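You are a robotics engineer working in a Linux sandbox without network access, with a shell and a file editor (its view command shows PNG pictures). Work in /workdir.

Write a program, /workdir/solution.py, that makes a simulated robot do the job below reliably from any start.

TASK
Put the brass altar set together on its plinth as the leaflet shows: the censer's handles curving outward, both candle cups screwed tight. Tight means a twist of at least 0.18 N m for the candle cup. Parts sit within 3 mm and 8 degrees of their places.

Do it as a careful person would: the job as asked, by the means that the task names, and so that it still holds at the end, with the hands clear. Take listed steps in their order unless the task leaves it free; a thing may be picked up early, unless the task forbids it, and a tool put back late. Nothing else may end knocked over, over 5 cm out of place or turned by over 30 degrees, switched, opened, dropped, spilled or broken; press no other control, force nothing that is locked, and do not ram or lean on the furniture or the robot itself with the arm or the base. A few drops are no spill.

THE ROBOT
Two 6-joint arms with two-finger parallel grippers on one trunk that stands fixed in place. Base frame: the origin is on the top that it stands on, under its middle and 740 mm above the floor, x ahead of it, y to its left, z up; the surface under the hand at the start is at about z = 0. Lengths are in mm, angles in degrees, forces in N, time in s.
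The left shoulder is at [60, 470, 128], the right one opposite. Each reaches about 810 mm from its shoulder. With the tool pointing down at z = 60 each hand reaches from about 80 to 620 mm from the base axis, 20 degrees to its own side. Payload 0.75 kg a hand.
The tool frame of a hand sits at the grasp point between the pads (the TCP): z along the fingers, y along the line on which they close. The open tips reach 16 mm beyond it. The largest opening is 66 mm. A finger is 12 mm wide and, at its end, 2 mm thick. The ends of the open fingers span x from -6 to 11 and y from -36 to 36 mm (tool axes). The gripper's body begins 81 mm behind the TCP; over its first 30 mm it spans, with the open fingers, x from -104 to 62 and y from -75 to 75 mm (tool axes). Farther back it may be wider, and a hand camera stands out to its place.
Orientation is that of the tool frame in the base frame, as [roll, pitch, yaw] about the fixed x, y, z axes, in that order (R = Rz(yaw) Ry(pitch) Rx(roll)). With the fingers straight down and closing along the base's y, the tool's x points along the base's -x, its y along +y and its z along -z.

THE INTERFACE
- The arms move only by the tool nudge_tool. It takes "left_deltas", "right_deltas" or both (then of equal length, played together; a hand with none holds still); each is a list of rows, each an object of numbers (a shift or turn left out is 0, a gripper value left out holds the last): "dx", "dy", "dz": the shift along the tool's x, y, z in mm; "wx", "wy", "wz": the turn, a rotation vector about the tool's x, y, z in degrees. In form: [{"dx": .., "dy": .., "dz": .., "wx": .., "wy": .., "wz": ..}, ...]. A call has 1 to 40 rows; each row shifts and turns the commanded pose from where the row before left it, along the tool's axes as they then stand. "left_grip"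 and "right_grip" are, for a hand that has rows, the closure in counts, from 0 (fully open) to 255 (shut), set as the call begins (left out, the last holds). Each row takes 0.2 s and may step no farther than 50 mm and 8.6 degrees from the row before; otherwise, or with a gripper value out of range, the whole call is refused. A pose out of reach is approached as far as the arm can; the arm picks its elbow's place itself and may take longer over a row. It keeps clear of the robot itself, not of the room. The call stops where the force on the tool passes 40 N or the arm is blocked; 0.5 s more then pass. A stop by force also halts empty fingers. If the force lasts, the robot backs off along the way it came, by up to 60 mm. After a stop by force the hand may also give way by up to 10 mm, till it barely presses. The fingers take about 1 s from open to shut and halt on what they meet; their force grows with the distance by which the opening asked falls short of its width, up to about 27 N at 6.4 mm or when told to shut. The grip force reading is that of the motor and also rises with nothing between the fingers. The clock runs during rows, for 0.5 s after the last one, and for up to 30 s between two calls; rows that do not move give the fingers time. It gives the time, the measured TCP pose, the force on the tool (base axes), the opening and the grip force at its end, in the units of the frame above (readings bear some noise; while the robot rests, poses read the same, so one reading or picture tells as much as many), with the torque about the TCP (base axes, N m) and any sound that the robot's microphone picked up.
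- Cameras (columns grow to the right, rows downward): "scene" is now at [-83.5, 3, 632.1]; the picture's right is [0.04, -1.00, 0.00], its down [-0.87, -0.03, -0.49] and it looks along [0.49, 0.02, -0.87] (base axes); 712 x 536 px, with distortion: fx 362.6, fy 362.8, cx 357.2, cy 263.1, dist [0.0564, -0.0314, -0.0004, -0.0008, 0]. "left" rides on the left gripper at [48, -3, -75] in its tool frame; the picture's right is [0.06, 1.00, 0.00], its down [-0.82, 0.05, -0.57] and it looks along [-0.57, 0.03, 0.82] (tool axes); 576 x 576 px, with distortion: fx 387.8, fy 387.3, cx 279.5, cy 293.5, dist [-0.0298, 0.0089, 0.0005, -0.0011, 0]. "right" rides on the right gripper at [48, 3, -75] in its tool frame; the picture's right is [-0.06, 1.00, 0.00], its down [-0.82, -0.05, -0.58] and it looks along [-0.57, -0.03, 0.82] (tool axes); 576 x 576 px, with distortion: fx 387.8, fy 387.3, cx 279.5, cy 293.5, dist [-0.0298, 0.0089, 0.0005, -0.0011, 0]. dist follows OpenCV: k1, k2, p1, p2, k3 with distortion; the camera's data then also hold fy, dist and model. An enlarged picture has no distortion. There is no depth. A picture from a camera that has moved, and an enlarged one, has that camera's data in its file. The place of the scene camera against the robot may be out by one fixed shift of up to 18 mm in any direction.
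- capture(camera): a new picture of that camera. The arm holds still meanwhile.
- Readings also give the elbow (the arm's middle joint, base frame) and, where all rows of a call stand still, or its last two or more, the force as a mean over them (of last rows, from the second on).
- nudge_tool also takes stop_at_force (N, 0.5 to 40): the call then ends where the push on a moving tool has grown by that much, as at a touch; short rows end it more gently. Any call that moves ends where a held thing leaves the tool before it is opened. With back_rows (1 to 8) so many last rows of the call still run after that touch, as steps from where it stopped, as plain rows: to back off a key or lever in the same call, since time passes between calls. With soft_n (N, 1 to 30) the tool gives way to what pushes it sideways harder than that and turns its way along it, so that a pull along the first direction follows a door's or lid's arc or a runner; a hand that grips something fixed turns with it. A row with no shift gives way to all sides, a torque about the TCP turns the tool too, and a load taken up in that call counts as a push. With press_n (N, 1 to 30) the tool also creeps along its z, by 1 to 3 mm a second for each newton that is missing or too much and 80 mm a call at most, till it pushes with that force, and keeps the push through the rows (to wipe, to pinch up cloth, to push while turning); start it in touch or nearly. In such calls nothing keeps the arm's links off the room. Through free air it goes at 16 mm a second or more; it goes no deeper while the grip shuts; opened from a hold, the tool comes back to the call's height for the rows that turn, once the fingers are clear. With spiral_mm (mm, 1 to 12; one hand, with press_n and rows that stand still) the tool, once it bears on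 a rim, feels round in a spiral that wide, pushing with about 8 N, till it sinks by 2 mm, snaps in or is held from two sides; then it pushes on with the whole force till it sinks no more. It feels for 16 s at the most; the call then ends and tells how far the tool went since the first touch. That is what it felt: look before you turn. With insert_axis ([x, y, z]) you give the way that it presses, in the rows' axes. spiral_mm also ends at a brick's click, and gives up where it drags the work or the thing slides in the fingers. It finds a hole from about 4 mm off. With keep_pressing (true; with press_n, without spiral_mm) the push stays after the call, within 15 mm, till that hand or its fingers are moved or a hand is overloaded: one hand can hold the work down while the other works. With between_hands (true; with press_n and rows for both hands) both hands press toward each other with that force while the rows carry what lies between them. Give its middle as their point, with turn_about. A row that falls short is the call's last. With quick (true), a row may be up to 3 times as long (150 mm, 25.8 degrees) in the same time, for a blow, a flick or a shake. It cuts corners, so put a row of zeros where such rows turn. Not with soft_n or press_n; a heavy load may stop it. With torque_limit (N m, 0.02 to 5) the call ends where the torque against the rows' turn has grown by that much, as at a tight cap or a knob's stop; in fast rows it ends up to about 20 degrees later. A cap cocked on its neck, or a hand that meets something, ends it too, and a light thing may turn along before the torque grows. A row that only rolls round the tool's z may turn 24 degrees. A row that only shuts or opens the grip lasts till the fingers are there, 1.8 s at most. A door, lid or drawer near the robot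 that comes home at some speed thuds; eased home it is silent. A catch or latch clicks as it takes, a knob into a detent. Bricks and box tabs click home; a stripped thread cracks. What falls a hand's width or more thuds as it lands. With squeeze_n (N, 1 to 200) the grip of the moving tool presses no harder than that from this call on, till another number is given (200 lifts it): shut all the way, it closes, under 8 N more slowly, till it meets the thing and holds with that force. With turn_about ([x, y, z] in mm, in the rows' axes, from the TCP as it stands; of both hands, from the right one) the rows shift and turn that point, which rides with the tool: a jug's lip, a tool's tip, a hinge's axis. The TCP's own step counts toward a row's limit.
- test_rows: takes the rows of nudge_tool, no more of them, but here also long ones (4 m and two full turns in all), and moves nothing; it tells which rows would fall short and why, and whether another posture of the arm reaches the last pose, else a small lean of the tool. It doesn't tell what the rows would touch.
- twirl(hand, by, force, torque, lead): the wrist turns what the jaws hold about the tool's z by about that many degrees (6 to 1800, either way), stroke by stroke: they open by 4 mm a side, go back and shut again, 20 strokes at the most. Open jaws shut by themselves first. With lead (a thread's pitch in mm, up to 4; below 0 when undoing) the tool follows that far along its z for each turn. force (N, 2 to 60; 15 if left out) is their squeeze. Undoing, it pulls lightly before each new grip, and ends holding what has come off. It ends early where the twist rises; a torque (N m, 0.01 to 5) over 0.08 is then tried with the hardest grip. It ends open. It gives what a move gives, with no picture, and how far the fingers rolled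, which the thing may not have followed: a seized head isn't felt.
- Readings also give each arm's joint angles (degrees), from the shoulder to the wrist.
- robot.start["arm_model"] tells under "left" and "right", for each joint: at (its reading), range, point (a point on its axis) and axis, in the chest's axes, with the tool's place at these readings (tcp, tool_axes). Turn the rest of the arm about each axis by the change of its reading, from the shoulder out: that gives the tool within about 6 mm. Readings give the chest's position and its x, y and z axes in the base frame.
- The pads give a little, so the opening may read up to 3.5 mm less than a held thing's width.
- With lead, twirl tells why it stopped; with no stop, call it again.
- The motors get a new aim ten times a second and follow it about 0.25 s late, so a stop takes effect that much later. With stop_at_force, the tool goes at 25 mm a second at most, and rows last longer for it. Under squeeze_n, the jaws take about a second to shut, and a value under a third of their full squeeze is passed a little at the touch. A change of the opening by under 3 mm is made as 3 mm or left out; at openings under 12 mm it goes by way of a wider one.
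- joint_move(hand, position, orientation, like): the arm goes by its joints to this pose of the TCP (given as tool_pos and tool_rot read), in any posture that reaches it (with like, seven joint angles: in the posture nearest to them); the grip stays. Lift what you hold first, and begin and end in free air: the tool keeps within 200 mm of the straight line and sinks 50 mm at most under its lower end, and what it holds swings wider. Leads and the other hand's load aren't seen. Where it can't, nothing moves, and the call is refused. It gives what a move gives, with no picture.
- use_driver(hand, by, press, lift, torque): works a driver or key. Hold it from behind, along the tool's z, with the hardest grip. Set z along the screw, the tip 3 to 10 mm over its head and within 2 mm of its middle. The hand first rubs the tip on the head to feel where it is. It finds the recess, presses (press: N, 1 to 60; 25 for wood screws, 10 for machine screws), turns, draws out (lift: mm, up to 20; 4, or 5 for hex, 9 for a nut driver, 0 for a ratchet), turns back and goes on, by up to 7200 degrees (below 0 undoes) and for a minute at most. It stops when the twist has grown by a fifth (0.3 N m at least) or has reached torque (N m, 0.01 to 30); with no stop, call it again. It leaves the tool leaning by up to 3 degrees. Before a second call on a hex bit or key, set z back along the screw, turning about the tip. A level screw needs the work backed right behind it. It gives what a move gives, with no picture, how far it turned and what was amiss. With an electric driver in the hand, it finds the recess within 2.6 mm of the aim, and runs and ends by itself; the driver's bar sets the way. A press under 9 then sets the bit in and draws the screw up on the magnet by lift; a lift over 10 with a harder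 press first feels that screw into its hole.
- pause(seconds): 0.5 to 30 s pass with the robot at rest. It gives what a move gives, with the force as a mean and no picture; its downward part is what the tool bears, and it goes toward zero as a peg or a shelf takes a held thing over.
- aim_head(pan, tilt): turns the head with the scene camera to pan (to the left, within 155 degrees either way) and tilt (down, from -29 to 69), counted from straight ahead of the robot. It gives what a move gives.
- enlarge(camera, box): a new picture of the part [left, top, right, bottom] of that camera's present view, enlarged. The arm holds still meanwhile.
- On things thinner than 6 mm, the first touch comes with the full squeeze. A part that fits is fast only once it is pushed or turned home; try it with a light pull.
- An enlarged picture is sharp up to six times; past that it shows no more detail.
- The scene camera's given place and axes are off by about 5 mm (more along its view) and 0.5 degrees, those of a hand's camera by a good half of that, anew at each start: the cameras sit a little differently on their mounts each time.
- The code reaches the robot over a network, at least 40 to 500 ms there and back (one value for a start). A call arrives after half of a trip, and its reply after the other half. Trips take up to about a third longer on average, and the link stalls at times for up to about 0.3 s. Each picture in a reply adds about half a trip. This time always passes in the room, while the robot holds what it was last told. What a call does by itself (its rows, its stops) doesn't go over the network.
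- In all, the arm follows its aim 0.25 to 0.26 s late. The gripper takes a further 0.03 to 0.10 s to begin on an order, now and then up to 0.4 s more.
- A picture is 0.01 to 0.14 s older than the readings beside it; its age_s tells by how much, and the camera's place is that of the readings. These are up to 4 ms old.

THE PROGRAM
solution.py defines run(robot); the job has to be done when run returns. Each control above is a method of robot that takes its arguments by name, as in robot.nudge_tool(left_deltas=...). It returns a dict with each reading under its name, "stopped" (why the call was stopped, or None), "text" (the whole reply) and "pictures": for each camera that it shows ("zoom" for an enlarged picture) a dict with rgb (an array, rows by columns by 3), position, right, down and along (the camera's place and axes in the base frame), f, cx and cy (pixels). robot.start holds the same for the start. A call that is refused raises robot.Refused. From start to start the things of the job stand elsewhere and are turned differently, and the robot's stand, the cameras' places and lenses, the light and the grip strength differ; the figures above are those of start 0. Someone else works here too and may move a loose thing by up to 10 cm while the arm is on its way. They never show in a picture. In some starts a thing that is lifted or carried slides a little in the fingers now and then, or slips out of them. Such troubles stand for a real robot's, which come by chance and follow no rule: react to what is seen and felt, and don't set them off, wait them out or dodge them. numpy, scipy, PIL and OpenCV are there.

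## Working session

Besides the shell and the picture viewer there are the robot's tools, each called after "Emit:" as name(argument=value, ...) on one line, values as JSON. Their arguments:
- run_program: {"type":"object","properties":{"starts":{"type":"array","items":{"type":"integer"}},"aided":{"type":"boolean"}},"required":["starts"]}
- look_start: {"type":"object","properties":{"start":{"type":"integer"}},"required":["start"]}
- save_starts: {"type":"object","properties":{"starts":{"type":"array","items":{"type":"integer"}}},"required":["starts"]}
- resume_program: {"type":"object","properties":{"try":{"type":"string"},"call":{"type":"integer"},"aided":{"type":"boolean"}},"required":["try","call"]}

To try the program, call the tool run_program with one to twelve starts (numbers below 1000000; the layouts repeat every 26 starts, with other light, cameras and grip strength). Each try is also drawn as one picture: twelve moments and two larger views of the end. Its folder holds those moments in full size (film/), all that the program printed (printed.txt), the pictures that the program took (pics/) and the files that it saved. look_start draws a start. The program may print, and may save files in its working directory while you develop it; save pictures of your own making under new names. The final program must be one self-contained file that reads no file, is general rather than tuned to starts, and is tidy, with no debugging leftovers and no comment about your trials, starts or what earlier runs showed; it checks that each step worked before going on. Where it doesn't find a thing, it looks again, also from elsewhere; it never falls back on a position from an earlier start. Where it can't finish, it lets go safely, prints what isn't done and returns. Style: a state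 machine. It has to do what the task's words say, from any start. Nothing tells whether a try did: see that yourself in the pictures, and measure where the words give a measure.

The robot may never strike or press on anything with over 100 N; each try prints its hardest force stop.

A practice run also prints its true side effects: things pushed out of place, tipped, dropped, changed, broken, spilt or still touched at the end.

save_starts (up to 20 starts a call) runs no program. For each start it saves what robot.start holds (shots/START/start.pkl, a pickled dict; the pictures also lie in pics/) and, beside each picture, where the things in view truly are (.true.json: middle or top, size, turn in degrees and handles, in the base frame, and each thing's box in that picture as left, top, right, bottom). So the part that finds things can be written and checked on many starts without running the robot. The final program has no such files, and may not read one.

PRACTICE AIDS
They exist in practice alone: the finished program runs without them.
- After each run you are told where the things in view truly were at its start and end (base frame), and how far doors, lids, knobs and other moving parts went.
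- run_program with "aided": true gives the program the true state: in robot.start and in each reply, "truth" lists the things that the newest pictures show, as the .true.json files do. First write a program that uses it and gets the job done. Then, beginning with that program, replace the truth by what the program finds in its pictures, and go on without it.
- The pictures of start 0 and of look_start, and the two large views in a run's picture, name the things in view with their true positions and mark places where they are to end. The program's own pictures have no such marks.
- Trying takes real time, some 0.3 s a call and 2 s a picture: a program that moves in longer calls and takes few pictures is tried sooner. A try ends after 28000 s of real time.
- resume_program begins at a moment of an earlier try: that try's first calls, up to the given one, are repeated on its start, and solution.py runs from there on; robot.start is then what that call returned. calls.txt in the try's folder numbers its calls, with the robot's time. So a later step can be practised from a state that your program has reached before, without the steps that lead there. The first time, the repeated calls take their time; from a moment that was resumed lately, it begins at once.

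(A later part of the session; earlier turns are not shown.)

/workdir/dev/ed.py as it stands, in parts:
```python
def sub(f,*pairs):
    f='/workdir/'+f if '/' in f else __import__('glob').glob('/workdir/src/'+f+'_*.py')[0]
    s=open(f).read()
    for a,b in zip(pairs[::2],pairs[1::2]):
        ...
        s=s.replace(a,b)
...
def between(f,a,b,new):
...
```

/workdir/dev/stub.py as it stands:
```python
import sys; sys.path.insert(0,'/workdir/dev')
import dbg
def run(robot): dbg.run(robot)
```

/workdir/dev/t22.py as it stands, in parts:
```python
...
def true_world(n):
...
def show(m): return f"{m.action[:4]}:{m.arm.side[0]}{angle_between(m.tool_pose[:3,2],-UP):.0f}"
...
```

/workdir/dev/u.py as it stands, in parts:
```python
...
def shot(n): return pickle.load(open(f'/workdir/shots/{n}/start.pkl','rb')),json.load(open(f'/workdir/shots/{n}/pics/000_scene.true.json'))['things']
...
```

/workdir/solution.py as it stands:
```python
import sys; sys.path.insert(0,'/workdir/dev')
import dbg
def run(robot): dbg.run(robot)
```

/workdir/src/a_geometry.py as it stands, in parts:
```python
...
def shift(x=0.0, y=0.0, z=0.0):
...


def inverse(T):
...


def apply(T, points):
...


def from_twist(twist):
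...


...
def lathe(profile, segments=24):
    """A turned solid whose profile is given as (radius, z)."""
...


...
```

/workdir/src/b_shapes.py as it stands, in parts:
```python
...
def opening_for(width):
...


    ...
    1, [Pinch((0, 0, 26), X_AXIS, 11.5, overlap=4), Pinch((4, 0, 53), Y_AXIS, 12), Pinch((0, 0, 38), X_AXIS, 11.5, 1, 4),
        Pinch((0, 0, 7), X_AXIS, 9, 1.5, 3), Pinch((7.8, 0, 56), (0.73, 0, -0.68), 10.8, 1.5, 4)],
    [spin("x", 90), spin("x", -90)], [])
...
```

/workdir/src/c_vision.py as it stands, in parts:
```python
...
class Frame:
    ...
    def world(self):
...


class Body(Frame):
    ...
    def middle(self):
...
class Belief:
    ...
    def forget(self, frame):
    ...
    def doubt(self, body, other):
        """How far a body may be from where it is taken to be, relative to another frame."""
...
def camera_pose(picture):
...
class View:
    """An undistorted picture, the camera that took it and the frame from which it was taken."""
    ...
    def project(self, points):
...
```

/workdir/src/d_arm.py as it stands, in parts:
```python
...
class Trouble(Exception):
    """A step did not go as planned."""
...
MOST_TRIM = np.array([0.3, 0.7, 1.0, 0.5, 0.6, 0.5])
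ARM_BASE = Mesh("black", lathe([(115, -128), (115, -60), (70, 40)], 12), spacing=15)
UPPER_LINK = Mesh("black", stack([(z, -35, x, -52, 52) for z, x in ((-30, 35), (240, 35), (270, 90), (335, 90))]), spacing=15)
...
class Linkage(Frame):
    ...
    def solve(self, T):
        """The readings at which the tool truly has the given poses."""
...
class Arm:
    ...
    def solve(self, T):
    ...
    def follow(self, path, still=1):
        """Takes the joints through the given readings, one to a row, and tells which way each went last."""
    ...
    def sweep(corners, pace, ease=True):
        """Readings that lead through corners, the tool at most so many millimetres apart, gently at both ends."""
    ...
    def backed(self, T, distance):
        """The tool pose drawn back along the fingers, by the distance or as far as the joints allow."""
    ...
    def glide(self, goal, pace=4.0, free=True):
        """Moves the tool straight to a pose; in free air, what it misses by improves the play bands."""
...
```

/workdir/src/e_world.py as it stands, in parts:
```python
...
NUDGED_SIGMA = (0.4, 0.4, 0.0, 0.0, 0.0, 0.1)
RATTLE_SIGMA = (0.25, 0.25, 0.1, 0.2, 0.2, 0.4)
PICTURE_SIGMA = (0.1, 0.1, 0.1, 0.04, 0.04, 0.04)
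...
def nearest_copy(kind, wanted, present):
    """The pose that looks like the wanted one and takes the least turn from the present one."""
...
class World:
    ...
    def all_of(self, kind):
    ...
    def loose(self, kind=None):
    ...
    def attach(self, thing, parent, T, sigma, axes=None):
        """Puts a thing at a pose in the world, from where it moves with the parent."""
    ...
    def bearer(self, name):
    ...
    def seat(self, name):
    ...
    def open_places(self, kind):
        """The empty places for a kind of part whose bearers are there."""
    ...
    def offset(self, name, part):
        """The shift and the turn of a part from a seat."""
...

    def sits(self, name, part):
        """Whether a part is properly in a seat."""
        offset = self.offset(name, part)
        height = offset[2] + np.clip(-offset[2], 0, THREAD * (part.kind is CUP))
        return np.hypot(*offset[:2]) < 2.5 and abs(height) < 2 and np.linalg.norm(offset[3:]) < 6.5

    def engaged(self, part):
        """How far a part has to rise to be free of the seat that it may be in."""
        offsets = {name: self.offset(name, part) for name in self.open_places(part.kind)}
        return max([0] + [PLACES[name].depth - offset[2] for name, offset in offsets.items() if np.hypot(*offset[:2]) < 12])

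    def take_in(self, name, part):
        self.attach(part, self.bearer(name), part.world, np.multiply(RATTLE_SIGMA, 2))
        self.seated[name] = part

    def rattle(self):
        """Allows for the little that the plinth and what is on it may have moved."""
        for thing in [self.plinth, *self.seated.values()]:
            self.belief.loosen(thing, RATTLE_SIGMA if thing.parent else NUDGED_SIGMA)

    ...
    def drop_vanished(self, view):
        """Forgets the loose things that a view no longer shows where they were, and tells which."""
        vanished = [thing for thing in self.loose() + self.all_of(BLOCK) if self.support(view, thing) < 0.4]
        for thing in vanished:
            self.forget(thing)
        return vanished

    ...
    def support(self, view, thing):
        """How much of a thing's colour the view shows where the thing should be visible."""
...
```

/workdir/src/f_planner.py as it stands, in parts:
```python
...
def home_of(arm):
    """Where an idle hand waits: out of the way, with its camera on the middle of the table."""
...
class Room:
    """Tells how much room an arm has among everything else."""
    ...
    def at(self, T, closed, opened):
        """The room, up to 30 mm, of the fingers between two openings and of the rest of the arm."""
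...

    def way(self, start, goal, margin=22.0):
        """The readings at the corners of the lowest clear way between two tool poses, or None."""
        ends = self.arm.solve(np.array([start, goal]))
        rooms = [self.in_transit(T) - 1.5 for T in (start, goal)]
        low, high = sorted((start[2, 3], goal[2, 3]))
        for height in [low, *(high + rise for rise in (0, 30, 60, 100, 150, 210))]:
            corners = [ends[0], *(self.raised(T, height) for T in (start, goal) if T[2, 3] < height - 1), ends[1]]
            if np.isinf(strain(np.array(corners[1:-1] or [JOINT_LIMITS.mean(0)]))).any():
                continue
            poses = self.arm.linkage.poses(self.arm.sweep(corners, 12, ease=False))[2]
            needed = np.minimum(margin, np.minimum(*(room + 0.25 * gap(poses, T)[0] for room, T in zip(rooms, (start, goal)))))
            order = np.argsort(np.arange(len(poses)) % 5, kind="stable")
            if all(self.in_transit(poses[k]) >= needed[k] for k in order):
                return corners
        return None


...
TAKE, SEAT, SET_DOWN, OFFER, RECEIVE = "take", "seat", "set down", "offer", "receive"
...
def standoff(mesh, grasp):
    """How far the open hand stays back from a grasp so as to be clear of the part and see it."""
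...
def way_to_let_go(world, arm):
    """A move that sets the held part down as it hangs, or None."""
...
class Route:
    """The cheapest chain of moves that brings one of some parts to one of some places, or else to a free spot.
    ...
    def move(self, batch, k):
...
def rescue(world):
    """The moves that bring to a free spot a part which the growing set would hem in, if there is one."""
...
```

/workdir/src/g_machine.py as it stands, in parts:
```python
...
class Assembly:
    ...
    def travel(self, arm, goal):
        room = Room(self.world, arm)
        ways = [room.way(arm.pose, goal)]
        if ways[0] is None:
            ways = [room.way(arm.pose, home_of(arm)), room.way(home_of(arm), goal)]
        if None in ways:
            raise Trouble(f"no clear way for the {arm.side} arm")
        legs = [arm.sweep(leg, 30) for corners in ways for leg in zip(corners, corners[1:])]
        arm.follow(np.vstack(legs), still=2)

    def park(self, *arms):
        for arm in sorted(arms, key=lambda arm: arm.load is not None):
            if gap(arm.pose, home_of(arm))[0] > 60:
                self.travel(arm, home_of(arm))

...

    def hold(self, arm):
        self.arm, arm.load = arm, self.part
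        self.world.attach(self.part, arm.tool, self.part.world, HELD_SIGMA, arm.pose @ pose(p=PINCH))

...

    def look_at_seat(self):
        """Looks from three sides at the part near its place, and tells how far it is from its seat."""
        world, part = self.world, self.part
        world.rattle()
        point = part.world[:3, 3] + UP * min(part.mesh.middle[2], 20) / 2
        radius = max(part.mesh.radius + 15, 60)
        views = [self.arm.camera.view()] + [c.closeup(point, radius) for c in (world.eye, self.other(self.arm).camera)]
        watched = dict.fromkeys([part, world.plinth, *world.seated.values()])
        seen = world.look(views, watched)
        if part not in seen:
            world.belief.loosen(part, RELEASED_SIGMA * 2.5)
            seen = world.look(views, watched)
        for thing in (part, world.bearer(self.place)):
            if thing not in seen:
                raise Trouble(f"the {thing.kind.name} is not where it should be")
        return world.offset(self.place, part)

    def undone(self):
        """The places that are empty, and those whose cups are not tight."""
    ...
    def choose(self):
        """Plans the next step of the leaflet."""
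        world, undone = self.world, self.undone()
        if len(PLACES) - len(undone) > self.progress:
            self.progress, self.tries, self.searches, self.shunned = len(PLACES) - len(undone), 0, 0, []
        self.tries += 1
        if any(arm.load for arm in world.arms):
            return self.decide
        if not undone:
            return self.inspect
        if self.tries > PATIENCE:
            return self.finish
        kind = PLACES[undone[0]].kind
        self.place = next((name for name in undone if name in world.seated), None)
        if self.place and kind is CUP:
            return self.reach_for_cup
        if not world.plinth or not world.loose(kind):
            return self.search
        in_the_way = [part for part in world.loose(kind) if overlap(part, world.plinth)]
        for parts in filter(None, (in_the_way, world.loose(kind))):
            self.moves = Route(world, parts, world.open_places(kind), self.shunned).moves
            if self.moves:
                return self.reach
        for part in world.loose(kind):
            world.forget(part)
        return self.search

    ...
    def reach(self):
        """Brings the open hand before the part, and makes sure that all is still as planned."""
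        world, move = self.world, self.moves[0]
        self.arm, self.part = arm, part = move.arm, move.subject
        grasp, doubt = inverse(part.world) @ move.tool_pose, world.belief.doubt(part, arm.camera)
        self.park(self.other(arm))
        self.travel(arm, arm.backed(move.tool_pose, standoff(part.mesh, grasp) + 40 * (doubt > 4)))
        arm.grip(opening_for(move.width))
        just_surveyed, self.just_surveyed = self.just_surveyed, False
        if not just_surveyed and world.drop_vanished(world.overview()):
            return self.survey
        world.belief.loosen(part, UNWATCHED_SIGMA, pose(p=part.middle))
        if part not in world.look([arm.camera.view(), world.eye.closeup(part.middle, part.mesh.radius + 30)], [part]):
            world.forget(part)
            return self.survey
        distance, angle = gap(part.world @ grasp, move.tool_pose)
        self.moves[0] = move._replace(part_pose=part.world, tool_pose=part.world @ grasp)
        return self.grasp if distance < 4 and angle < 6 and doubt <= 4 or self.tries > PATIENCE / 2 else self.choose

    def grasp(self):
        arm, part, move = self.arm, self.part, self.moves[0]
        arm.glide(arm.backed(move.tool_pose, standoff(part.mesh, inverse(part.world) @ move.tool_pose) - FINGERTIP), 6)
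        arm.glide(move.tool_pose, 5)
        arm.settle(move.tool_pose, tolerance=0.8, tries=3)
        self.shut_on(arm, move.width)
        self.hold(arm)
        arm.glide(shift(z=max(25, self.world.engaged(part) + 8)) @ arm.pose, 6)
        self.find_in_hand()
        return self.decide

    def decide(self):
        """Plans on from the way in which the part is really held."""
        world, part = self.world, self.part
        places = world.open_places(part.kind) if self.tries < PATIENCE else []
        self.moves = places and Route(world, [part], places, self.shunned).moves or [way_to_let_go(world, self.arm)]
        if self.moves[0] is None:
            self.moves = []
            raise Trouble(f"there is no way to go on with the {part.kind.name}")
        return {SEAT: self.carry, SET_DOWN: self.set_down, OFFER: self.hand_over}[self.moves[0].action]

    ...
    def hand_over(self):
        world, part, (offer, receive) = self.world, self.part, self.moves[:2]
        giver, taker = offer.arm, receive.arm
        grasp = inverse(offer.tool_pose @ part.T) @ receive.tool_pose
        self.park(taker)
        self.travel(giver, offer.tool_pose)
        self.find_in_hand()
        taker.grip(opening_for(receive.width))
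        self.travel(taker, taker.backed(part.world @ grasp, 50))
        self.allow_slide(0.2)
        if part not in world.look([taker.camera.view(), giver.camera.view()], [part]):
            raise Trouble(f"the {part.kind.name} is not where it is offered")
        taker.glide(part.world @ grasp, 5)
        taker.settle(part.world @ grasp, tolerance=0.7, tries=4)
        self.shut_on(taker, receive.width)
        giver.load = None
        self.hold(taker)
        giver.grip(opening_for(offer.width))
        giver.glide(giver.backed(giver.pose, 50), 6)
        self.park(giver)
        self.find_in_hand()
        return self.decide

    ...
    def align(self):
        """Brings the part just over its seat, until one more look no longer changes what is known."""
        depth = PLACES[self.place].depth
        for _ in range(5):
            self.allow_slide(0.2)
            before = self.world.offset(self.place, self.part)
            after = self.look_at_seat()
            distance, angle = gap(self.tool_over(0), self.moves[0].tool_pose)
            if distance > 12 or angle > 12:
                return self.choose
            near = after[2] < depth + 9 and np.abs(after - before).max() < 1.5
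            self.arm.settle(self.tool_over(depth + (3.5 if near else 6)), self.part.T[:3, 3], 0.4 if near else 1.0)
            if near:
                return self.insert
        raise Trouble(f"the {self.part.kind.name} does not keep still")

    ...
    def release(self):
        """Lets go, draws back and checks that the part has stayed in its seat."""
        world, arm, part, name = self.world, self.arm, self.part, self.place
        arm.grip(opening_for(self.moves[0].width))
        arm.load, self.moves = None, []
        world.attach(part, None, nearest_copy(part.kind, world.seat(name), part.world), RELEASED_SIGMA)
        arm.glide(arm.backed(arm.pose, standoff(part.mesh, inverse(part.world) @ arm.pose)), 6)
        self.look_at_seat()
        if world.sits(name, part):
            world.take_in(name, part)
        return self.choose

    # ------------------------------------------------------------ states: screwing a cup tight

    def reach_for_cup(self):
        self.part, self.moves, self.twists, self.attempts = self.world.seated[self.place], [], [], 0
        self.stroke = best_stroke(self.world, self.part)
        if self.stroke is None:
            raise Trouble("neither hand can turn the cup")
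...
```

View /tmp/x.png

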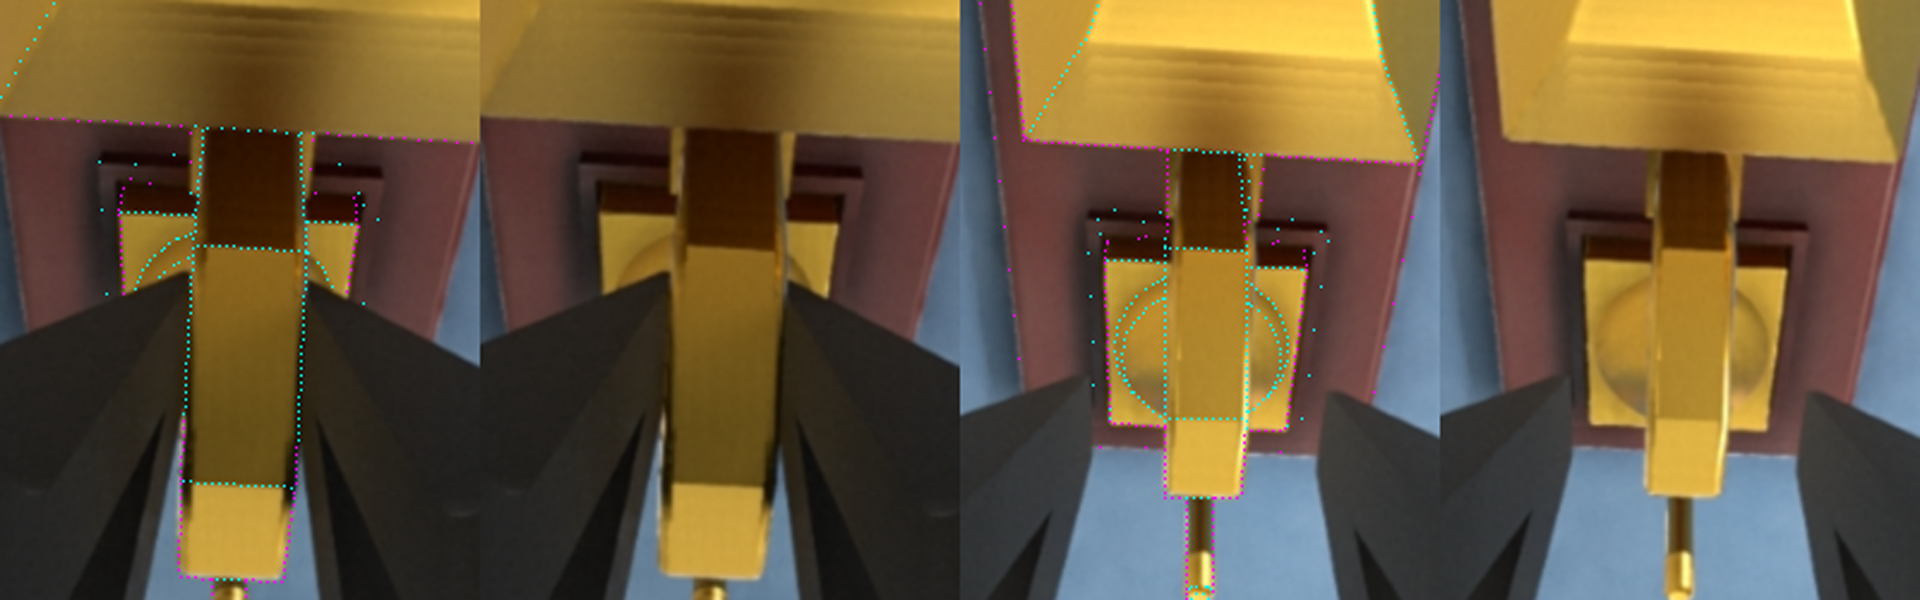

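```bash
cd /workdir/dev && cat > e1.py <<'E'
from ed import *
between('e','    def sits(self, name, part):','    def engaged(self, part):','''    def sits(self, name, part):
        """Whether a part is down in a seat, with no corner of its underside left on the rim."""
        T, mesh = from_twist(self.offset(name, part)), part.mesh
        highest = apply(T, mesh.vertices[mesh.vertices[:, 2] < 0.1])[:, 2].max()
        aside = np.hypot(*(apply(T, mesh.middle) - mesh.middle)[:2])
        return -3 - THREAD * (part.kind is CUP) < highest < 3 and aside < 5 and gap(T, np.eye(4))[1] < 10

''')
between('e','    def take_in(self, name, part):','    def rattle(self):','''    def take_in(self, name, part):
        """From now on the part is taken to be in the seat, which holds it sideways."""
        T = nearest_copy(part.kind, self.seat(name), part.world) @ shift(z=self.offset(name, part)[2])
        self.attach(part, self.bearer(name), T, SEATED_SIGMA)
        self.seated[name] = part

''')
sub('e','RATTLE_SIGMA = (0.25','SEATED_SIGMA = (0.4, 0.4, 2.0, 1.5, 1.5, 2.0)\nRATTLE_SIGMA = (0.25',
 '''        """Forgets the loose things that a view no longer shows where they were, and tells which."""
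        vanished = [thing for thing in self.loose() + self.all_of(BLOCK) if self.support(view, thing) < 0.4]
''','''        """Forgets the things that a view no longer shows where they were, and tells which."""
        things = self.loose() + self.all_of(BLOCK) + list(self.seated.values())
        vanished = [thing for thing in things if self.support(view, thing) < (0.25 if thing.parent else 0.4)]
''')
sub('f','''    def way(self, start, goal, margin=22.0):''','''    def way(self, start, goal, margin):''',
'''            needed = np.minimum(margin, np.minimum(*(room + 0.25 * gap(poses, T)[0] for room, T in zip(rooms, (start, goal)))))
''','''            tapers = [room + margin * gap(poses, T)[0] / 90 for room, T in zip(rooms, (start, goal))]
            needed = np.minimum(margin, np.minimum(*tapers))
''')
between('g','        room = Room(self.world, arm)\n        ways','    def park(self','''        """Takes the hand to a pose, straight or by way of its home, with a wide berth if there is one."""
        room = Room(self.world, arm)
        for margin, stops in itertools.product((22, 7), ([arm.pose, goal], [arm.pose, home_of(arm), goal])):
            ways = [room.way(start, end, margin) for start, end in zip(stops, stops[1:])]
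            if None not in ways:
                legs = [arm.sweep(leg, 30) for corners in ways for leg in zip(corners, corners[1:])]
                return arm.follow(np.vstack(legs), still=2)
        raise Trouble(f"no clear way for the {arm.side} arm")

''')
sub('g','''    def hold(self, arm):
        self.arm, arm.load = arm, self.part
        self.world.attach(self.part, arm.tool, self.part.world, HELD''','''    def hold(self, arm, part_pose):
        self.arm, arm.load = arm, self.part
        self.world.attach(self.part, arm.tool, part_pose, HELD''',
'self.hold(arm)','self.hold(arm, move.part_pose)','self.hold(taker)','self.hold(taker, part.world)',
'''    def look_at_seat(self):''','''    def look_at_seat(self, *also_needed):''',
'for thing in (part, world.bearer(self.place)):','for thing in (part, *also_needed):',
'after = self.look_at_seat()','after = self.look_at_seat(self.world.bearer(self.place))',
'''        grasp, doubt = inverse(part.world) @ move.tool_pose, world.belief.doubt(part, arm.camera)
''','''        to_part, doubt = inverse(part.world), world.belief.doubt(part, arm.camera)
''','standoff(part.mesh, grasp) + 40','standoff(part.mesh, to_part @ move.tool_pose) + 40',
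'''        distance, angle = gap(part.world @ grasp, move.tool_pose)
        self.moves[0] = move._replace(part_pose=part.world, tool_pose=part.world @ grasp)
''','''        correction = part.world @ to_part
        self.moves[0] = move._replace(part_pose=correction @ move.part_pose, tool_pose=correction @ move.tool_pose)
        distance, angle = gap(self.moves[0].tool_pose, move.tool_pose)
''',
'''        places = world.open_places(part.kind) if self.tries < PATIENCE else []
        self.moves = places and Route(world, [part], places, self.shunned).moves or [way_to_let_go(world, self.arm)]
''','''        due = self.tries < PATIENCE and part.kind is PLACES[self.undone()[0]].kind
        places = world.open_places(part.kind) if due else []
        self.moves = Route(world, [part], places, self.shunned).moves or [way_to_let_go(world, self.arm)]
''',
'''        in_the_way = [part''','''        self.moves = rescue(world) if not self.progress and self.tries < PATIENCE / 2 else []
        if self.moves:
            return self.reach
        in_the_way = [part''',
'''        world.attach(part, None, nearest_copy(part.kind, world.seat(name), part.world), RELEASED_SIGMA)
        arm.glide(arm.backed(arm.pose, standoff(part.mesh, inverse(part.world) @ arm.pose)), 6)
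        self.look_at_seat()
        if world.sits(name, part):
            world.take_in(name, part)
        return self.choose
''','''        world.take_in(name, part)
        arm.glide(arm.backed(arm.pose, standoff(part.mesh, inverse(part.world) @ arm.pose)), 6)
        with suppress(Trouble):
            self.look_at_seat()
            if world.sits(name, part):
                return self.choose
        world.forget(part)
        return self.survey
''')
E
python e1.py && python lint.py x; cat ed.py; time python t22.py 16 18
```

```text
undefined set()
no attr set()
unused [] []
long ['    bent_bar([((5.7, 16), (-5.7, 16)), (', '    "brass", lathe([(3.2, 12), (3.2, 1.1', 'UPPER_LINK = Mesh("black", stack([(z, -3', '                                     .as', '            found += [Guess(evidence.mat', '        return Move(batch["action"], bat', '        views = [camera.closeup(world.pl']
def sub(f,*pairs):
    f='/workdir/'+f if '/' in f else __import__('glob').glob('/workdir/src/'+f+'_*.py')[0]
    s=open(f).read()
    for a,b in zip(pairs[::2],pairs[1::2]):
        assert s.count(a)==1,(f,a,s.count(a))
        s=s.replace(a,b)
    open(f,'w').write(s)
def between(f,a,b,new):
    f='/workdir/'+f if '/' in f else __import__('glob').glob('/workdir/src/'+f+'_*.py')[0]
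    s=open(f).read(); assert s.count(a)==1,(a,s.count(a)); i=s.index(a); j=s.index(b,i) if b else len(s)
    open(f,'w').write(s[:i]+new+s[j:])
16 ndle 5.6 1s take:r0 offe:r30 rece:l61 seat:l10 | ndle inf 1s 
18 ndle 5.5 1s take:r0 offe:r60 rece:l31 seat:l10 | ndle 5.5 1s take:r0 offe:r60 rece:l31 seat:l10 |  cup inf 1s 
real	0m17.259s
user	0m22.100s
sys	0m0.423s
```

```bash
cd /workdir/dev && cat > t30.py <<'E'
from t22 import *
ims=[]
for n in (16,18):
    s,truth=shot(n); im=s['pictures']['scene']['rgb']; ims.append(cv2.resize(im[60:480,130:620],None,fx=1.9,fy=1.9,interpolation=cv2.INTER_CUBIC))
    print(n,[(o['name'][-6:],o['centre'],o['yaw']) for o in truth if any(k in o['name'] for k in('handle','cup','plinth'))])
cv2.imwrite('/tmp/x.png',np.hstack(ims)[...,::-1])
E
python t30.py
```

```text
16 [('plinth', [418.0, 17.0, 15.0], -88.0), ('handle', [281.0, -195.0, 6.0], -133.0), ('handle', [667.0, -280.0, 6.0], -136.0), ('le cup', [308.0, 365.0, 13.0], 179.0), ('le cup', [139.0, -192.0, 13.0], 148.0), (' block', [465.0, -280.0, 12.0], -90.0)]
18 [('plinth', [361.0, 119.0, 15.0], -95.0), ('handle', [118.0, -266.0, 6.0], -145.0), ('handle', [224.0, -53.0, 6.0], -22.0), ('le cup', [74.0, 340.0, 13.0], -16.0), ('le cup', [268.0, -177.0, 13.0], -56.0), (' block', [365.0, -180.0, 12.0], -90.0)]
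```

View /tmp/x.png

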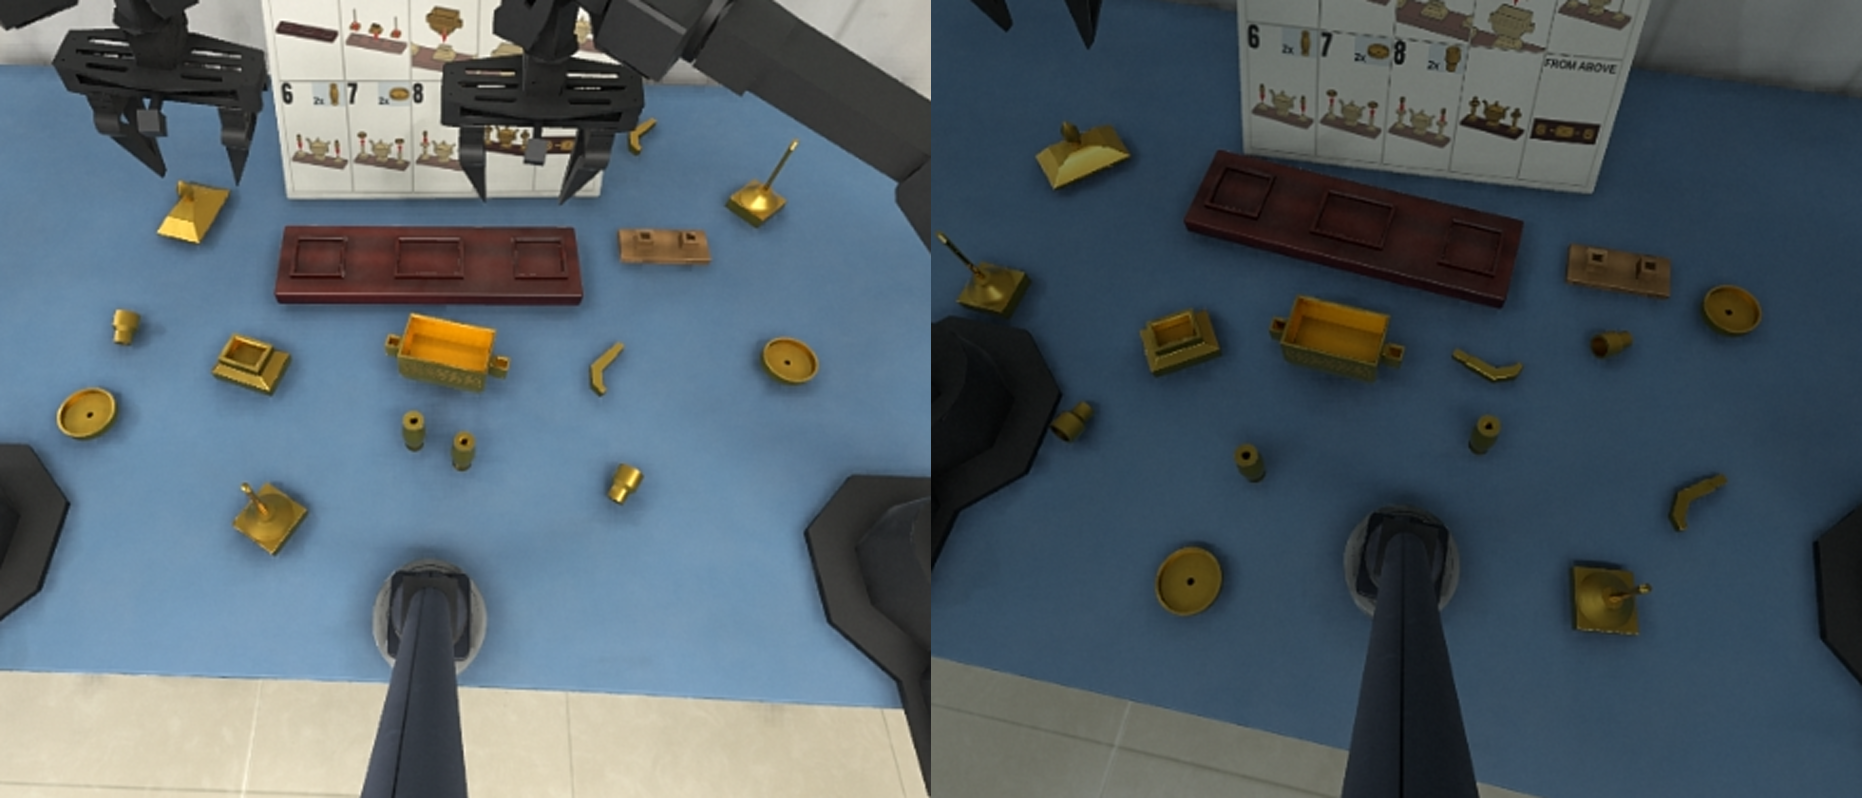

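```bash
cd /workdir/dev && ls ../runs/017_start5 ../runs/017_start5/film | head -30; cat > t31.py <<'E'
from t22 import *
ims=[]
for n in (18,):
    s,truth=shot(n); w=true_world(n); pic=s['pictures']['scene']; w.head.T=camera_pose(pic); v=View(pic,w.eye)
    im=(255*(v.rgb/255).clip(0,1)**.5).astype(np.uint8); z=4
    im=cv2.resize(im[160:440,0:260],None,fx=z,fy=z,interpolation=cv2.INTER_CUBIC)
    for r,h,c in((102,0,(255,0,0)),(102,20,(0,255,0)),(75,72,(255,255,0))):
        t=np.radians(np.arange(0,360,3)); p=(v.project(np.c_[60+r*np.cos(t),470+r*np.sin(t),0*t+h])-(0,160)+.5)*z
        for q in p: cv2.circle(im,tuple(map(int,q)),1,c,-1)
    ims.append(im)
f=cv2.imread(sorted(__import__('glob').glob('../runs/017_start5/film/*'))[0])[...,::-1]; print(f.shape)
ims.append(cv2.resize(f,(int(f.shape[1]*1120/f.shape[0]),1120))[:,:1500])
cv2.imwrite('/tmp/x.png',cv2.resize(np.hstack(ims),None,fx=.7,fy=.7)[...,::-1])
E
python t31.py
```

```text
../runs/017_start5:
calls.txt
dbg
film
film.png
log.pkl
pics
printed.txt
see
snap
solution.py
trace.txt

../runs/017_start5/film:
00_0s.png
01_143s.png
02_494s.png
03_571s.png
04_623s.png
05_654s.png
06_712s.png
07_744s.png
08_755s.png
09_773s.png
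10_802s.png
11_817s.png
(400, 640, 3)
```

View /tmp/x.png

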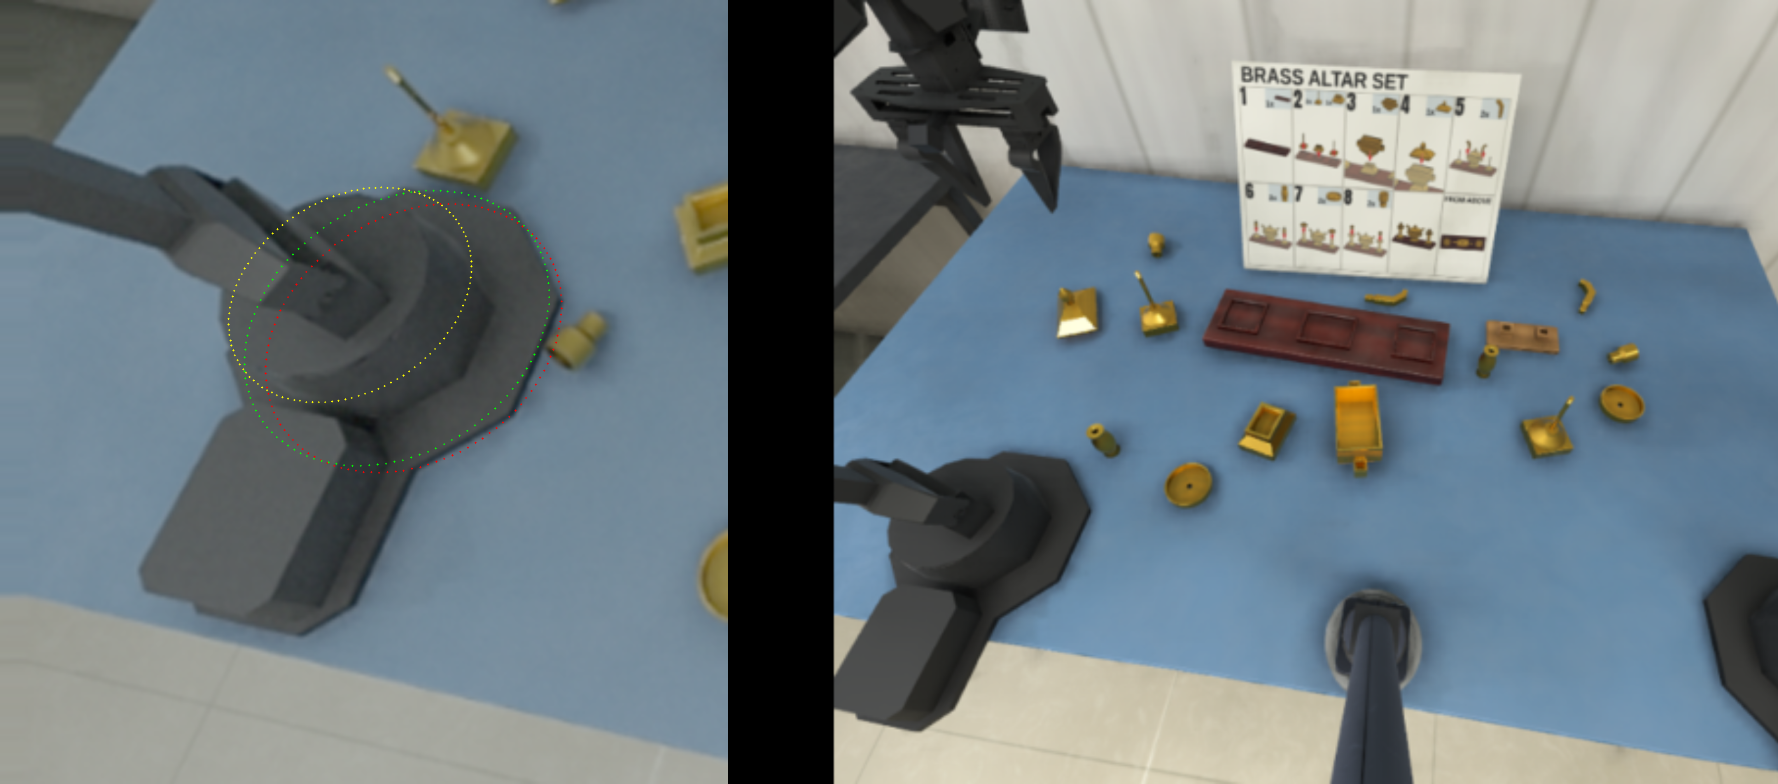

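```bash
cd /workdir/dev && python - <<'E'
from ed import *
sub('d','lathe([(115, -128), (115, -60), (70, 40)], 12), spacing=15)','lathe([(104, -128), (104, -118), (70, -54), (55, 30)], 16), spacing=8)')
E
cat > t32.py <<'E'
from t22 import *
for n,kind,pt in((16,HANDLE,(667,-280)),(18,CUP,(74,340))):
    w=true_world(n); part=min(w.loose(kind),key=lambda p:np.linalg.norm(p.middle[:2]-pt))
    for p in w.loose():
        if p is not part: w.things.remove(p)
    print(n,w.all_of(LEAFLET)[0].world[:3,3].round())
    R=Route(w,[part],[]); print(R.cost,[show(m) for m in R.moves])
    rows=[]
    for b in R.batches:
        if b['action']==TAKE and b['subject'] is part:
            for k in range(len(b['costs'])):
                m=R.move(b,k); room=Room(w,m.arm,[part]); 
                rows.append((b['costs'][k],show(m),m.width,np.round(room.at(m.tool_pose,m.width,opening_for(m.width)),1),m.arm.solve(m.tool_pose).round()))
    print(len(rows))
    for r in sorted(rows,key=lambda r:-min(r[3]))[:6]: print(*r)
E
python t32.py
```

```text
16 [652.  13.   0.]
inf []
60
inf take:r31 10.8 [ 0.4 14.4] [19. 42. 71.  3. 36.  3.]
inf take:r22 10.8 [0.4 4.8] [17. 48. 57.  7. 53.  2.]
inf take:r16 10.8 [0.3 6.6] [  16.   54.   44.   10.   68. -164.]
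inf take:r22 11.5 [0.4 0.1] [ 21.  56.  42. -13.  63.  55.]
inf take:r30 10.8 [0.1 0.4] [ 24.  45.  66. -19.  43.  25.]
inf take:r32 9.0 [0.  3.1] [ 23.  54.  48. -27.  56.  76.]
18 [569.  74.   0.]
3.656617500687946 ['take:l20', 'set :l14']
142
2.156632728870381 take:l44 26.6 [ 3.7 26.7] [-49.   2. 148. -24.  71. 163.]
2.1566327288703806 take:l44 26.6 [ 3.7 26.7] [-49.   2. 148. -24.  71. 163.]
1.5563926591268884 take:l15 26.6 [ 3.3 14.9] [-88. -16. 152.   1.  59. -70.]
1.8604475584782603 take:l15 26.6 [ 3.3 13. ] [-89. -16. 152.   1.  59. 109.]
3.0431417306641704 take:l16 26.6 [3.3 7.2] [-101.  -18.  154.    9.   58.   94.]
1.8604475584782592 take:l15 26.6 [ 3.3 13. ] [-89. -16. 152.   1.  59. 109.]
```

```bash
cd /workdir/dev && python - <<'E'
from ed import *
sub('b','10.8, 1.5, 4)]','10.8, 1.5, 2.5)]')
E
(python t22.py 0 1 2 3 4 5 6 7 8 9 10 11 12 > /tmp/a.txt & python t22.py 13 14 15 16 17 18 19 20 21 22 23 24 25 > /tmp/b.txt; wait); cat /tmp/a.txt /tmp/b.txt | sed 's/take/t/g;s/offe/o/g;s/rece/r/g;s/seat/S/g;s/set /d/g'
```

```text
0 ndle 6.0 1s t:r10 o:r40 r:l60 S:l0 | ndle 6.5 1s t:r10 o:r38 r:l63 S:l20
1 ndle 5.5 1s t:r0 o:r30 r:l61 S:l10 | ndle 6.1 1s t:l0 o:l60 r:r33 S:r30 | stem 3.9 0s t:l50 S:l50 |  cup 3.1 0s t:l16 S:l60
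2 RESCUE ndle 6s t:l20 d:l20 | ndle 6.0 1s t:r10 o:r40 r:l60 S:l0 | ndle 7.9 1s t:r10 o:r50 r:l36 S:l20
3 ndle 6.0 1s t:r10 o:r40 r:l60 S:l0 | ndle 6.7 1s t:r10 o:r38 r:l63 S:l20
4 ndle 6.6 1s t:r13 o:r30 r:l61 S:l10 | ndle 7.8 1s t:r10 o:r50 r:l36 S:l20
5 RESCUE ndle 6s t:l20 d:l20 | ndle 5.5 1s t:r0 o:r30 r:l61 S:l10 | ndle 7.2 1s t:r10 o:r50 r:l36 S:l20 |  cup 3.2 0s t:l6 S:l70
6 ndle 5.5 1s t:r0 o:r60 r:l31 S:l10 | ndle 10.5 5s t:r0 d:r0 t:r0 o:r60 r:l31 S:l10
7 bowl 3.1 0s t:l40 S:l40 | ndle 5.5 1s t:r0 o:r60 r:l31 S:l10 | ndle 5.5 1s t:r0 o:r60 r:l31 S:l10
8 ndle 5.5 1s t:r0 o:r30 r:l61 S:l10 | ndle 6.0 1s t:r0 o:r60 r:l31 S:l10 |  cup 3.2 0s t:l16 S:l60
9 ndle 5.5 1s t:r0 o:r30 r:l61 S:l10 | ndle 6.3 1s t:r10 o:r38 r:l63 S:l20
10 ndle 5.5 1s t:r0 o:r30 r:l61 S:l10 | ndle 6.3 1s t:r10 o:r38 r:l63 S:l20 |  cup 4.3 1s t:r6 S:r70
11 ndle 6.4 1s t:r10 o:r40 r:l60 S:l0 | ndle 11.0 5s t:r0 d:r0 t:l0 o:l60 r:r33 S:r30
12 bowl 3.7 0s t:r10 d:r10 t:l20 S:l20 | ndle 5.5 1s t:r0 o:r30 r:l61 S:l10 | ndle 6.7 1s t:r0 o:r30 r:l61 S:l30
13 ndle 5.5 2s t:r0 o:r60 r:l31 S:l10 | ndle 7.4 1s t:r10 o:r50 r:l30 S:l0
14 ndle 5.5 1s t:r0 o:r30 r:l61 S:l10 | ndle 6.3 1s t:r10 o:r38 r:l63 S:l20
15 tand 3.6 1s t:r20 d:r20 t:l0 S:l0 | ndle 5.5 1s t:r0 o:r60 r:l31 S:l10 | ndle 7.2 1s t:l0 o:l60 r:r33 S:r30
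16 ndle 5.6 1s t:r0 o:r30 r:l61 S:l10 | ndle 15.7 3s t:r31 d:r30 t:l0 o:l60 r:r33 S:r30
17 RESCUE ndle 6s t:l0 d:l0 | ndle 5.5 1s t:r0 o:r30 r:l61 S:l10 | ndle 6.0 1s t:r0 o:r60 r:l31 S:l10
18 ndle 5.5 1s t:r0 o:r60 r:l31 S:l10 | ndle 5.5 1s t:r0 o:r60 r:l31 S:l10 |  cup 5.2 1s t:l16 S:l70
19 ndle 5.5 1s t:r0 o:r30 r:l61 S:l10 | ndle 6.6 1s t:r10 o:r38 r:l63 S:l20 |  cup 3.3 0s t:r6 S:r70
20 bowl 3.1 0s t:r40 S:r40 | ndle 5.9 1s t:r10 o:r40 r:l60 S:l0 | ndle 11.0 4s t:r0 d:r0 t:r10 o:r38 r:l63 S:l20
21 ndle 6.0 1s t:r0 o:r30 r:l61 S:l10 | ndle 7.7 1s t:r0 o:r60 r:l33 S:l30
22 ndle 5.5 1s t:r0 o:r60 r:l31 S:l10 | ndle 6.5 1s t:r10 o:r50 r:l36 S:l20 |  cup 3.1 0s t:l26 S:l50
23 ndle 5.5 1s t:r0 o:r60 r:l31 S:l10 | ndle 6.3 1s t:r10 o:r50 r:l36 S:l20
24 ndle 5.5 1s t:r0 o:r30 r:l61 S:l10 | ndle 6.6 1s t:r0 o:r30 r:l61 S:l30 |  cup 5.2 1s t:r24 d:r24 t:r36 S:r40
25 ndle 5.5 1s t:r0 o:r30 r:l61 S:l10 | ndle 6.3 1s t:r10 o:r40 r:l62 S:l20
```

```bash
cd /workdir && cp dev/stub.py solution.py
```

```text
(no output)
```

Emit:
run_program(starts=[0,1,3,5])

```text
start 0: the program ran to its end; ended at 1889 s after 1134 calls; force stops 0; side effects: none; picture: runs/018_start0/film.png
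truly, at the start (base frame, mm): altar plinth middle [420.0, 100.0, 15.0], turned -90.0 degrees; censer stand middle [151.0, 304.0, 19.0], turned 72.0 degrees; censer bowl middle [212.0, 77.0, 36.0], turned 46.0 degrees; censer lid middle [416.0, 400.0, 31.0], turned -174.0 degrees; censer handle middle [522.0, -101.0, 6.0], turned 143.0 degrees; candlestick foot middle [538.0, 372.0, 55.0], turned -16.0 degrees; candlestick stem middle [325.0, 80.0, 28.0], turned 75.0 degrees; drip dish middle [69.0, 273.0, 8.0], turned -179.0 degrees; censer handle middle [112.0, -69.0, 6.0], turned 169.0 degrees; candlestick foot middle [265.0, -203.0, 55.0], turned 44.0 degrees; candlestick stem middle [273.0, -77.0, 28.0], turned 18.0 degrees; drip dish middle [257.0, -318.0, 8.0], turned -73.0 degrees; candle cup middle [340.0, 326.0, 13.0], turned -150.0 degrees; candle cup middle [389.0, -239.0, 13.0], turned -123.0 degrees; handle block middle [465.0, -180.0, 12.0], turned -90.0 degrees; altar set leaflet middle [659.0, 61.0, 133.0], turned -90.0 degrees
truly, at the end (base frame, mm): altar plinth middle [420.0, 100.0, 15.0], turned -90.0 degrees; censer stand middle [420.0, 99.0, 43.0], turned 90.0 degrees; censer bowl middle [420.0, 99.0, 86.0], turned -89.0 degrees; censer lid middle [420.0, 100.0, 146.0], turned -89.0 degrees; censer handle middle [421.0, 29.0, 122.0], turned -89.0 degrees; candlestick foot middle [420.0, 235.0, 79.0], turned -91.0 degrees; candlestick stem middle [420.0, 235.0, 86.0], turned -129.0 degrees; drip dish middle [420.0, 235.0, 122.0], turned 134.0 degrees; censer handle middle [419.0, 170.0, 122.0], turned 91.0 degrees; candlestick foot middle [420.0, -35.0, 79.0], turned -1.0 degrees; candlestick stem middle [420.0, -35.0, 86.0], turned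 -99.0 degrees; drip dish middle [420.0, -35.0, 122.0], turned 148.0 degrees; candle cup middle [420.0, 235.0, 140.0], turned 50.0 degrees; candle cup middle [420.0, -35.0, 140.0], turned -110.0 degrees; handle block middle [465.0, -180.0, 12.0], turned -90.0 degrees
tw6/24/24/32; 796:insert; !826:reach_for_cup:no clear way for the right arm; !829:reach_for_cup:no clear way for the right arm; !831:reach_for_cup:no clear way for the right arm; !833:reach_for_cup:no clear way for the right arm; !835:reach_for_cup:no clear way for the right arm; !837:reach_for_cup:no clear way for the right arm; tw3/14/29/33
The altar set is together.

start 1: the program ran to its end; ended at 1953 s after 1104 calls; force stops 0; side effects: none; picture: runs/018_start1/film.png
truly, at the start (base frame, mm): altar plinth middle [433.0, 61.0, 15.0], turned -89.0 degrees; censer stand middle [110.0, 127.0, 19.0], turned 45.0 degrees; censer bowl middle [196.0, 0.0, 36.0], turned 147.0 degrees; censer lid middle [510.0, 345.0, 31.0], turned -144.0 degrees; censer handle middle [328.0, 95.0, 6.0], turned 91.0 degrees; candlestick foot middle [280.0, 185.0, 55.0], turned 120.0 degrees; candlestick stem middle [299.0, 362.0, 28.0], turned 48.0 degrees; drip dish middle [170.0, 221.0, 8.0], turned 103.0 degrees; censer handle middle [464.0, -353.0, 6.0], turned -74.0 degrees; candlestick foot middle [336.0, -199.0, 55.0], turned -148.0 degrees; candlestick stem middle [331.0, 309.0, 28.0], turned 1.0 degrees; drip dish middle [279.0, -289.0, 8.0], turned -173.0 degrees; candle cup middle [211.0, 366.0, 13.0], turned -12.0 degrees; candle cup middle [283.0, -95.0, 13.0], turned 102.0 degrees; handle block middle [415.0, -230.0, 12.0], turned -90.0 degrees; altar set leaflet middle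 [616.0, 52.0, 133.0], turned -88.0 degrees
truly, at the end (base frame, mm): altar plinth middle [432.0, 61.0, 15.0], turned -89.0 degrees; censer stand middle [432.0, 62.0, 43.0], turned 91.0 degrees; censer bowl middle [432.0, 62.0, 86.0], turned 92.0 degrees; censer lid middle [433.0, 62.0, 146.0], turned 92.0 degrees; censer handle middle [434.0, -8.0, 122.0], turned -88.0 degrees; candlestick foot middle [430.0, 196.0, 79.0], turned 90.0 degrees; candlestick stem middle [430.0, 196.0, 86.0], turned -69.0 degrees; drip dish middle [430.0, 196.0, 122.0], turned 164.0 degrees; censer handle middle [430.0, 133.0, 122.0], turned 92.0 degrees; candlestick foot middle [434.0, -74.0, 79.0], turned 90.0 degrees; candlestick stem middle [434.0, -74.0, 86.0], turned 74.0 degrees; drip dish middle [434.0, -74.0, 122.0], turned 53.0 degrees; candle cup middle [430.0, 196.0, 140.0], turned 80.0 degrees; candle cup middle [434.0, -74.0, 140.0], turned -84.0 degrees; handle block middle [415.0, -230.0, 12.0], turned -90.0 degrees
tw5/24/24/29; tw6/24/26/32
The altar set is together.

start 3: the program ran to its end; ended at 1906 s after 1103 calls; force stops 0; side effects: none; picture: runs/018_start3/film.png
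truly, at the start (base frame, mm): altar plinth middle [403.0, 135.0, 15.0], turned -89.0 degrees; censer stand middle [277.0, 316.0, 19.0], turned 82.0 degrees; censer bowl middle [264.0, 181.0, 36.0], turned -111.0 degrees; censer lid middle [459.0, 421.0, 31.0], turned 1.0 degrees; censer handle middle [601.0, -219.0, 6.0], turned 140.0 degrees; candlestick foot middle [185.0, 327.0, 55.0], turned -151.0 degrees; candlestick stem middle [463.0, 552.0, 28.0], turned -55.0 degrees; drip dish middle [266.0, 449.0, 8.0], turned 76.0 degrees; censer handle middle [173.0, 19.0, 6.0], turned 160.0 degrees; candlestick foot middle [380.0, -212.0, 55.0], turned -123.0 degrees; candlestick stem middle [64.0, -54.0, 28.0], turned -22.0 degrees; drip dish middle [385.0, -122.0, 8.0], turned 18.0 degrees; candle cup middle [353.0, 470.0, 13.0], turned -51.0 degrees; candle cup middle [295.0, -143.0, 13.0], turned 4.0 degrees; handle block middle [465.0, -130.0, 12.0], turned -90.0 degrees
truly, at the end (base frame, mm): altar plinth middle [403.0, 135.0, 15.0], turned -89.0 degrees; censer stand middle [402.0, 135.0, 43.0], turned 91.0 degrees; censer bowl middle [402.0, 135.0, 86.0], turned -89.0 degrees; censer lid middle [402.0, 135.0, 146.0], turned 91.0 degrees; censer handle middle [403.0, 64.0, 122.0], turned -89.0 degrees; candlestick foot middle [402.0, 270.0, 79.0], turned -91.0 degrees; candlestick stem middle [401.0, 270.0, 86.0], turned -177.0 degrees; drip dish middle [402.0, 269.0, 122.0], turned -164.0 degrees; censer handle middle [401.0, 205.0, 122.0], turned 91.0 degrees; candlestick foot middle [404.0, 0.0, 79.0], turned 179.0 degrees; candlestick stem middle [404.0, 0.0, 86.0], turned -140.0 degrees; drip dish middle [404.0, -1.0, 122.0], turned -104.0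 degrees; candle cup middle [402.0, 270.0, 140.0], turned -130.0 degrees; candle cup middle [404.0, 0.0, 140.0], turned -100.0 degrees
tw2/18/26/25; tw6/24/25/25
The altar set is together.

start 5: the program ran to its end; ended at 1919 s after 1211 calls; force stops 0; side effects: none; picture: runs/018_start5/film.png
truly, at the start (base frame, mm): altar plinth middle [419.0, 122.0, 15.0], turned -93.0 degrees; censer stand middle [241.0, 175.0, 19.0], turned -13.0 degrees; censer bowl middle [245.0, 51.0, 36.0], turned -168.0 degrees; censer lid middle [410.0, 527.0, 31.0], turned -154.0 degrees; censer handle middle [521.0, 41.0, 6.0], turned -1.0 degrees; candlestick foot middle [416.0, 394.0, 55.0], turned 26.0 degrees; candlestick stem middle [186.0, 378.0, 28.0], turned 159.0 degrees; drip dish middle [148.0, 256.0, 8.0], turned -15.0 degrees; censer handle middle [566.0, -282.0, 6.0], turned 65.0 degrees; candlestick foot middle [287.0, -204.0, 55.0], turned 108.0 degrees; candlestick stem middle [390.0, -121.0, 28.0], turned 158.0 degrees; drip dish middle [355.0, -312.0, 8.0], turned 88.0 degrees; candle cup middle [573.0, 455.0, 13.0], turned -163.0 degrees; candle cup middle [443.0, -324.0, 13.0], turned 111.0 degrees; handle block middle [465.0, -180.0, 12.0], turned -90.0 degrees
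truly, at the end (base frame, mm): altar plinth middle [419.0, 122.0, 15.0], turned -93.0 degrees; censer stand middle [419.0, 122.0, 43.0], turned 87.0 degrees; censer bowl middle [418.0, 122.0, 86.0], turned -94.0 degrees; censer lid middle [418.0, 122.0, 146.0], turned 86.0 degrees; censer handle middle [413.0, 52.0, 122.0], turned -94.0 degrees; candlestick foot middle [427.0, 257.0, 79.0], turned -5.0 degrees; candlestick stem middle [427.0, 256.0, 86.0], turned -146.0 degrees; drip dish middle [427.0, 256.0, 122.0], turned 170.0 degrees; censer handle middle [423.0, 193.0, 122.0], turned 86.0 degrees; candlestick foot middle [411.0, -13.0, 79.0], turned 86.0 degrees; candlestick stem middle [412.0, -13.0, 86.0], turned -109.0 degrees; drip dish middle [411.0, -13.0, 122.0], turned -21.0 degrees; candle cup middle [427.0, 257.0, 140.0], turned 177.0 degrees; candle cup middle [411.0, -13.0, 140.0], turned -90.0 degrees; handle block middle [465.0, -180.0, 12.0], turned -90.0 degrees
56:set_down; 185:reach; tw4/16/26/27; 922:insert; tw7/26/30/37
The altar set is together.
```

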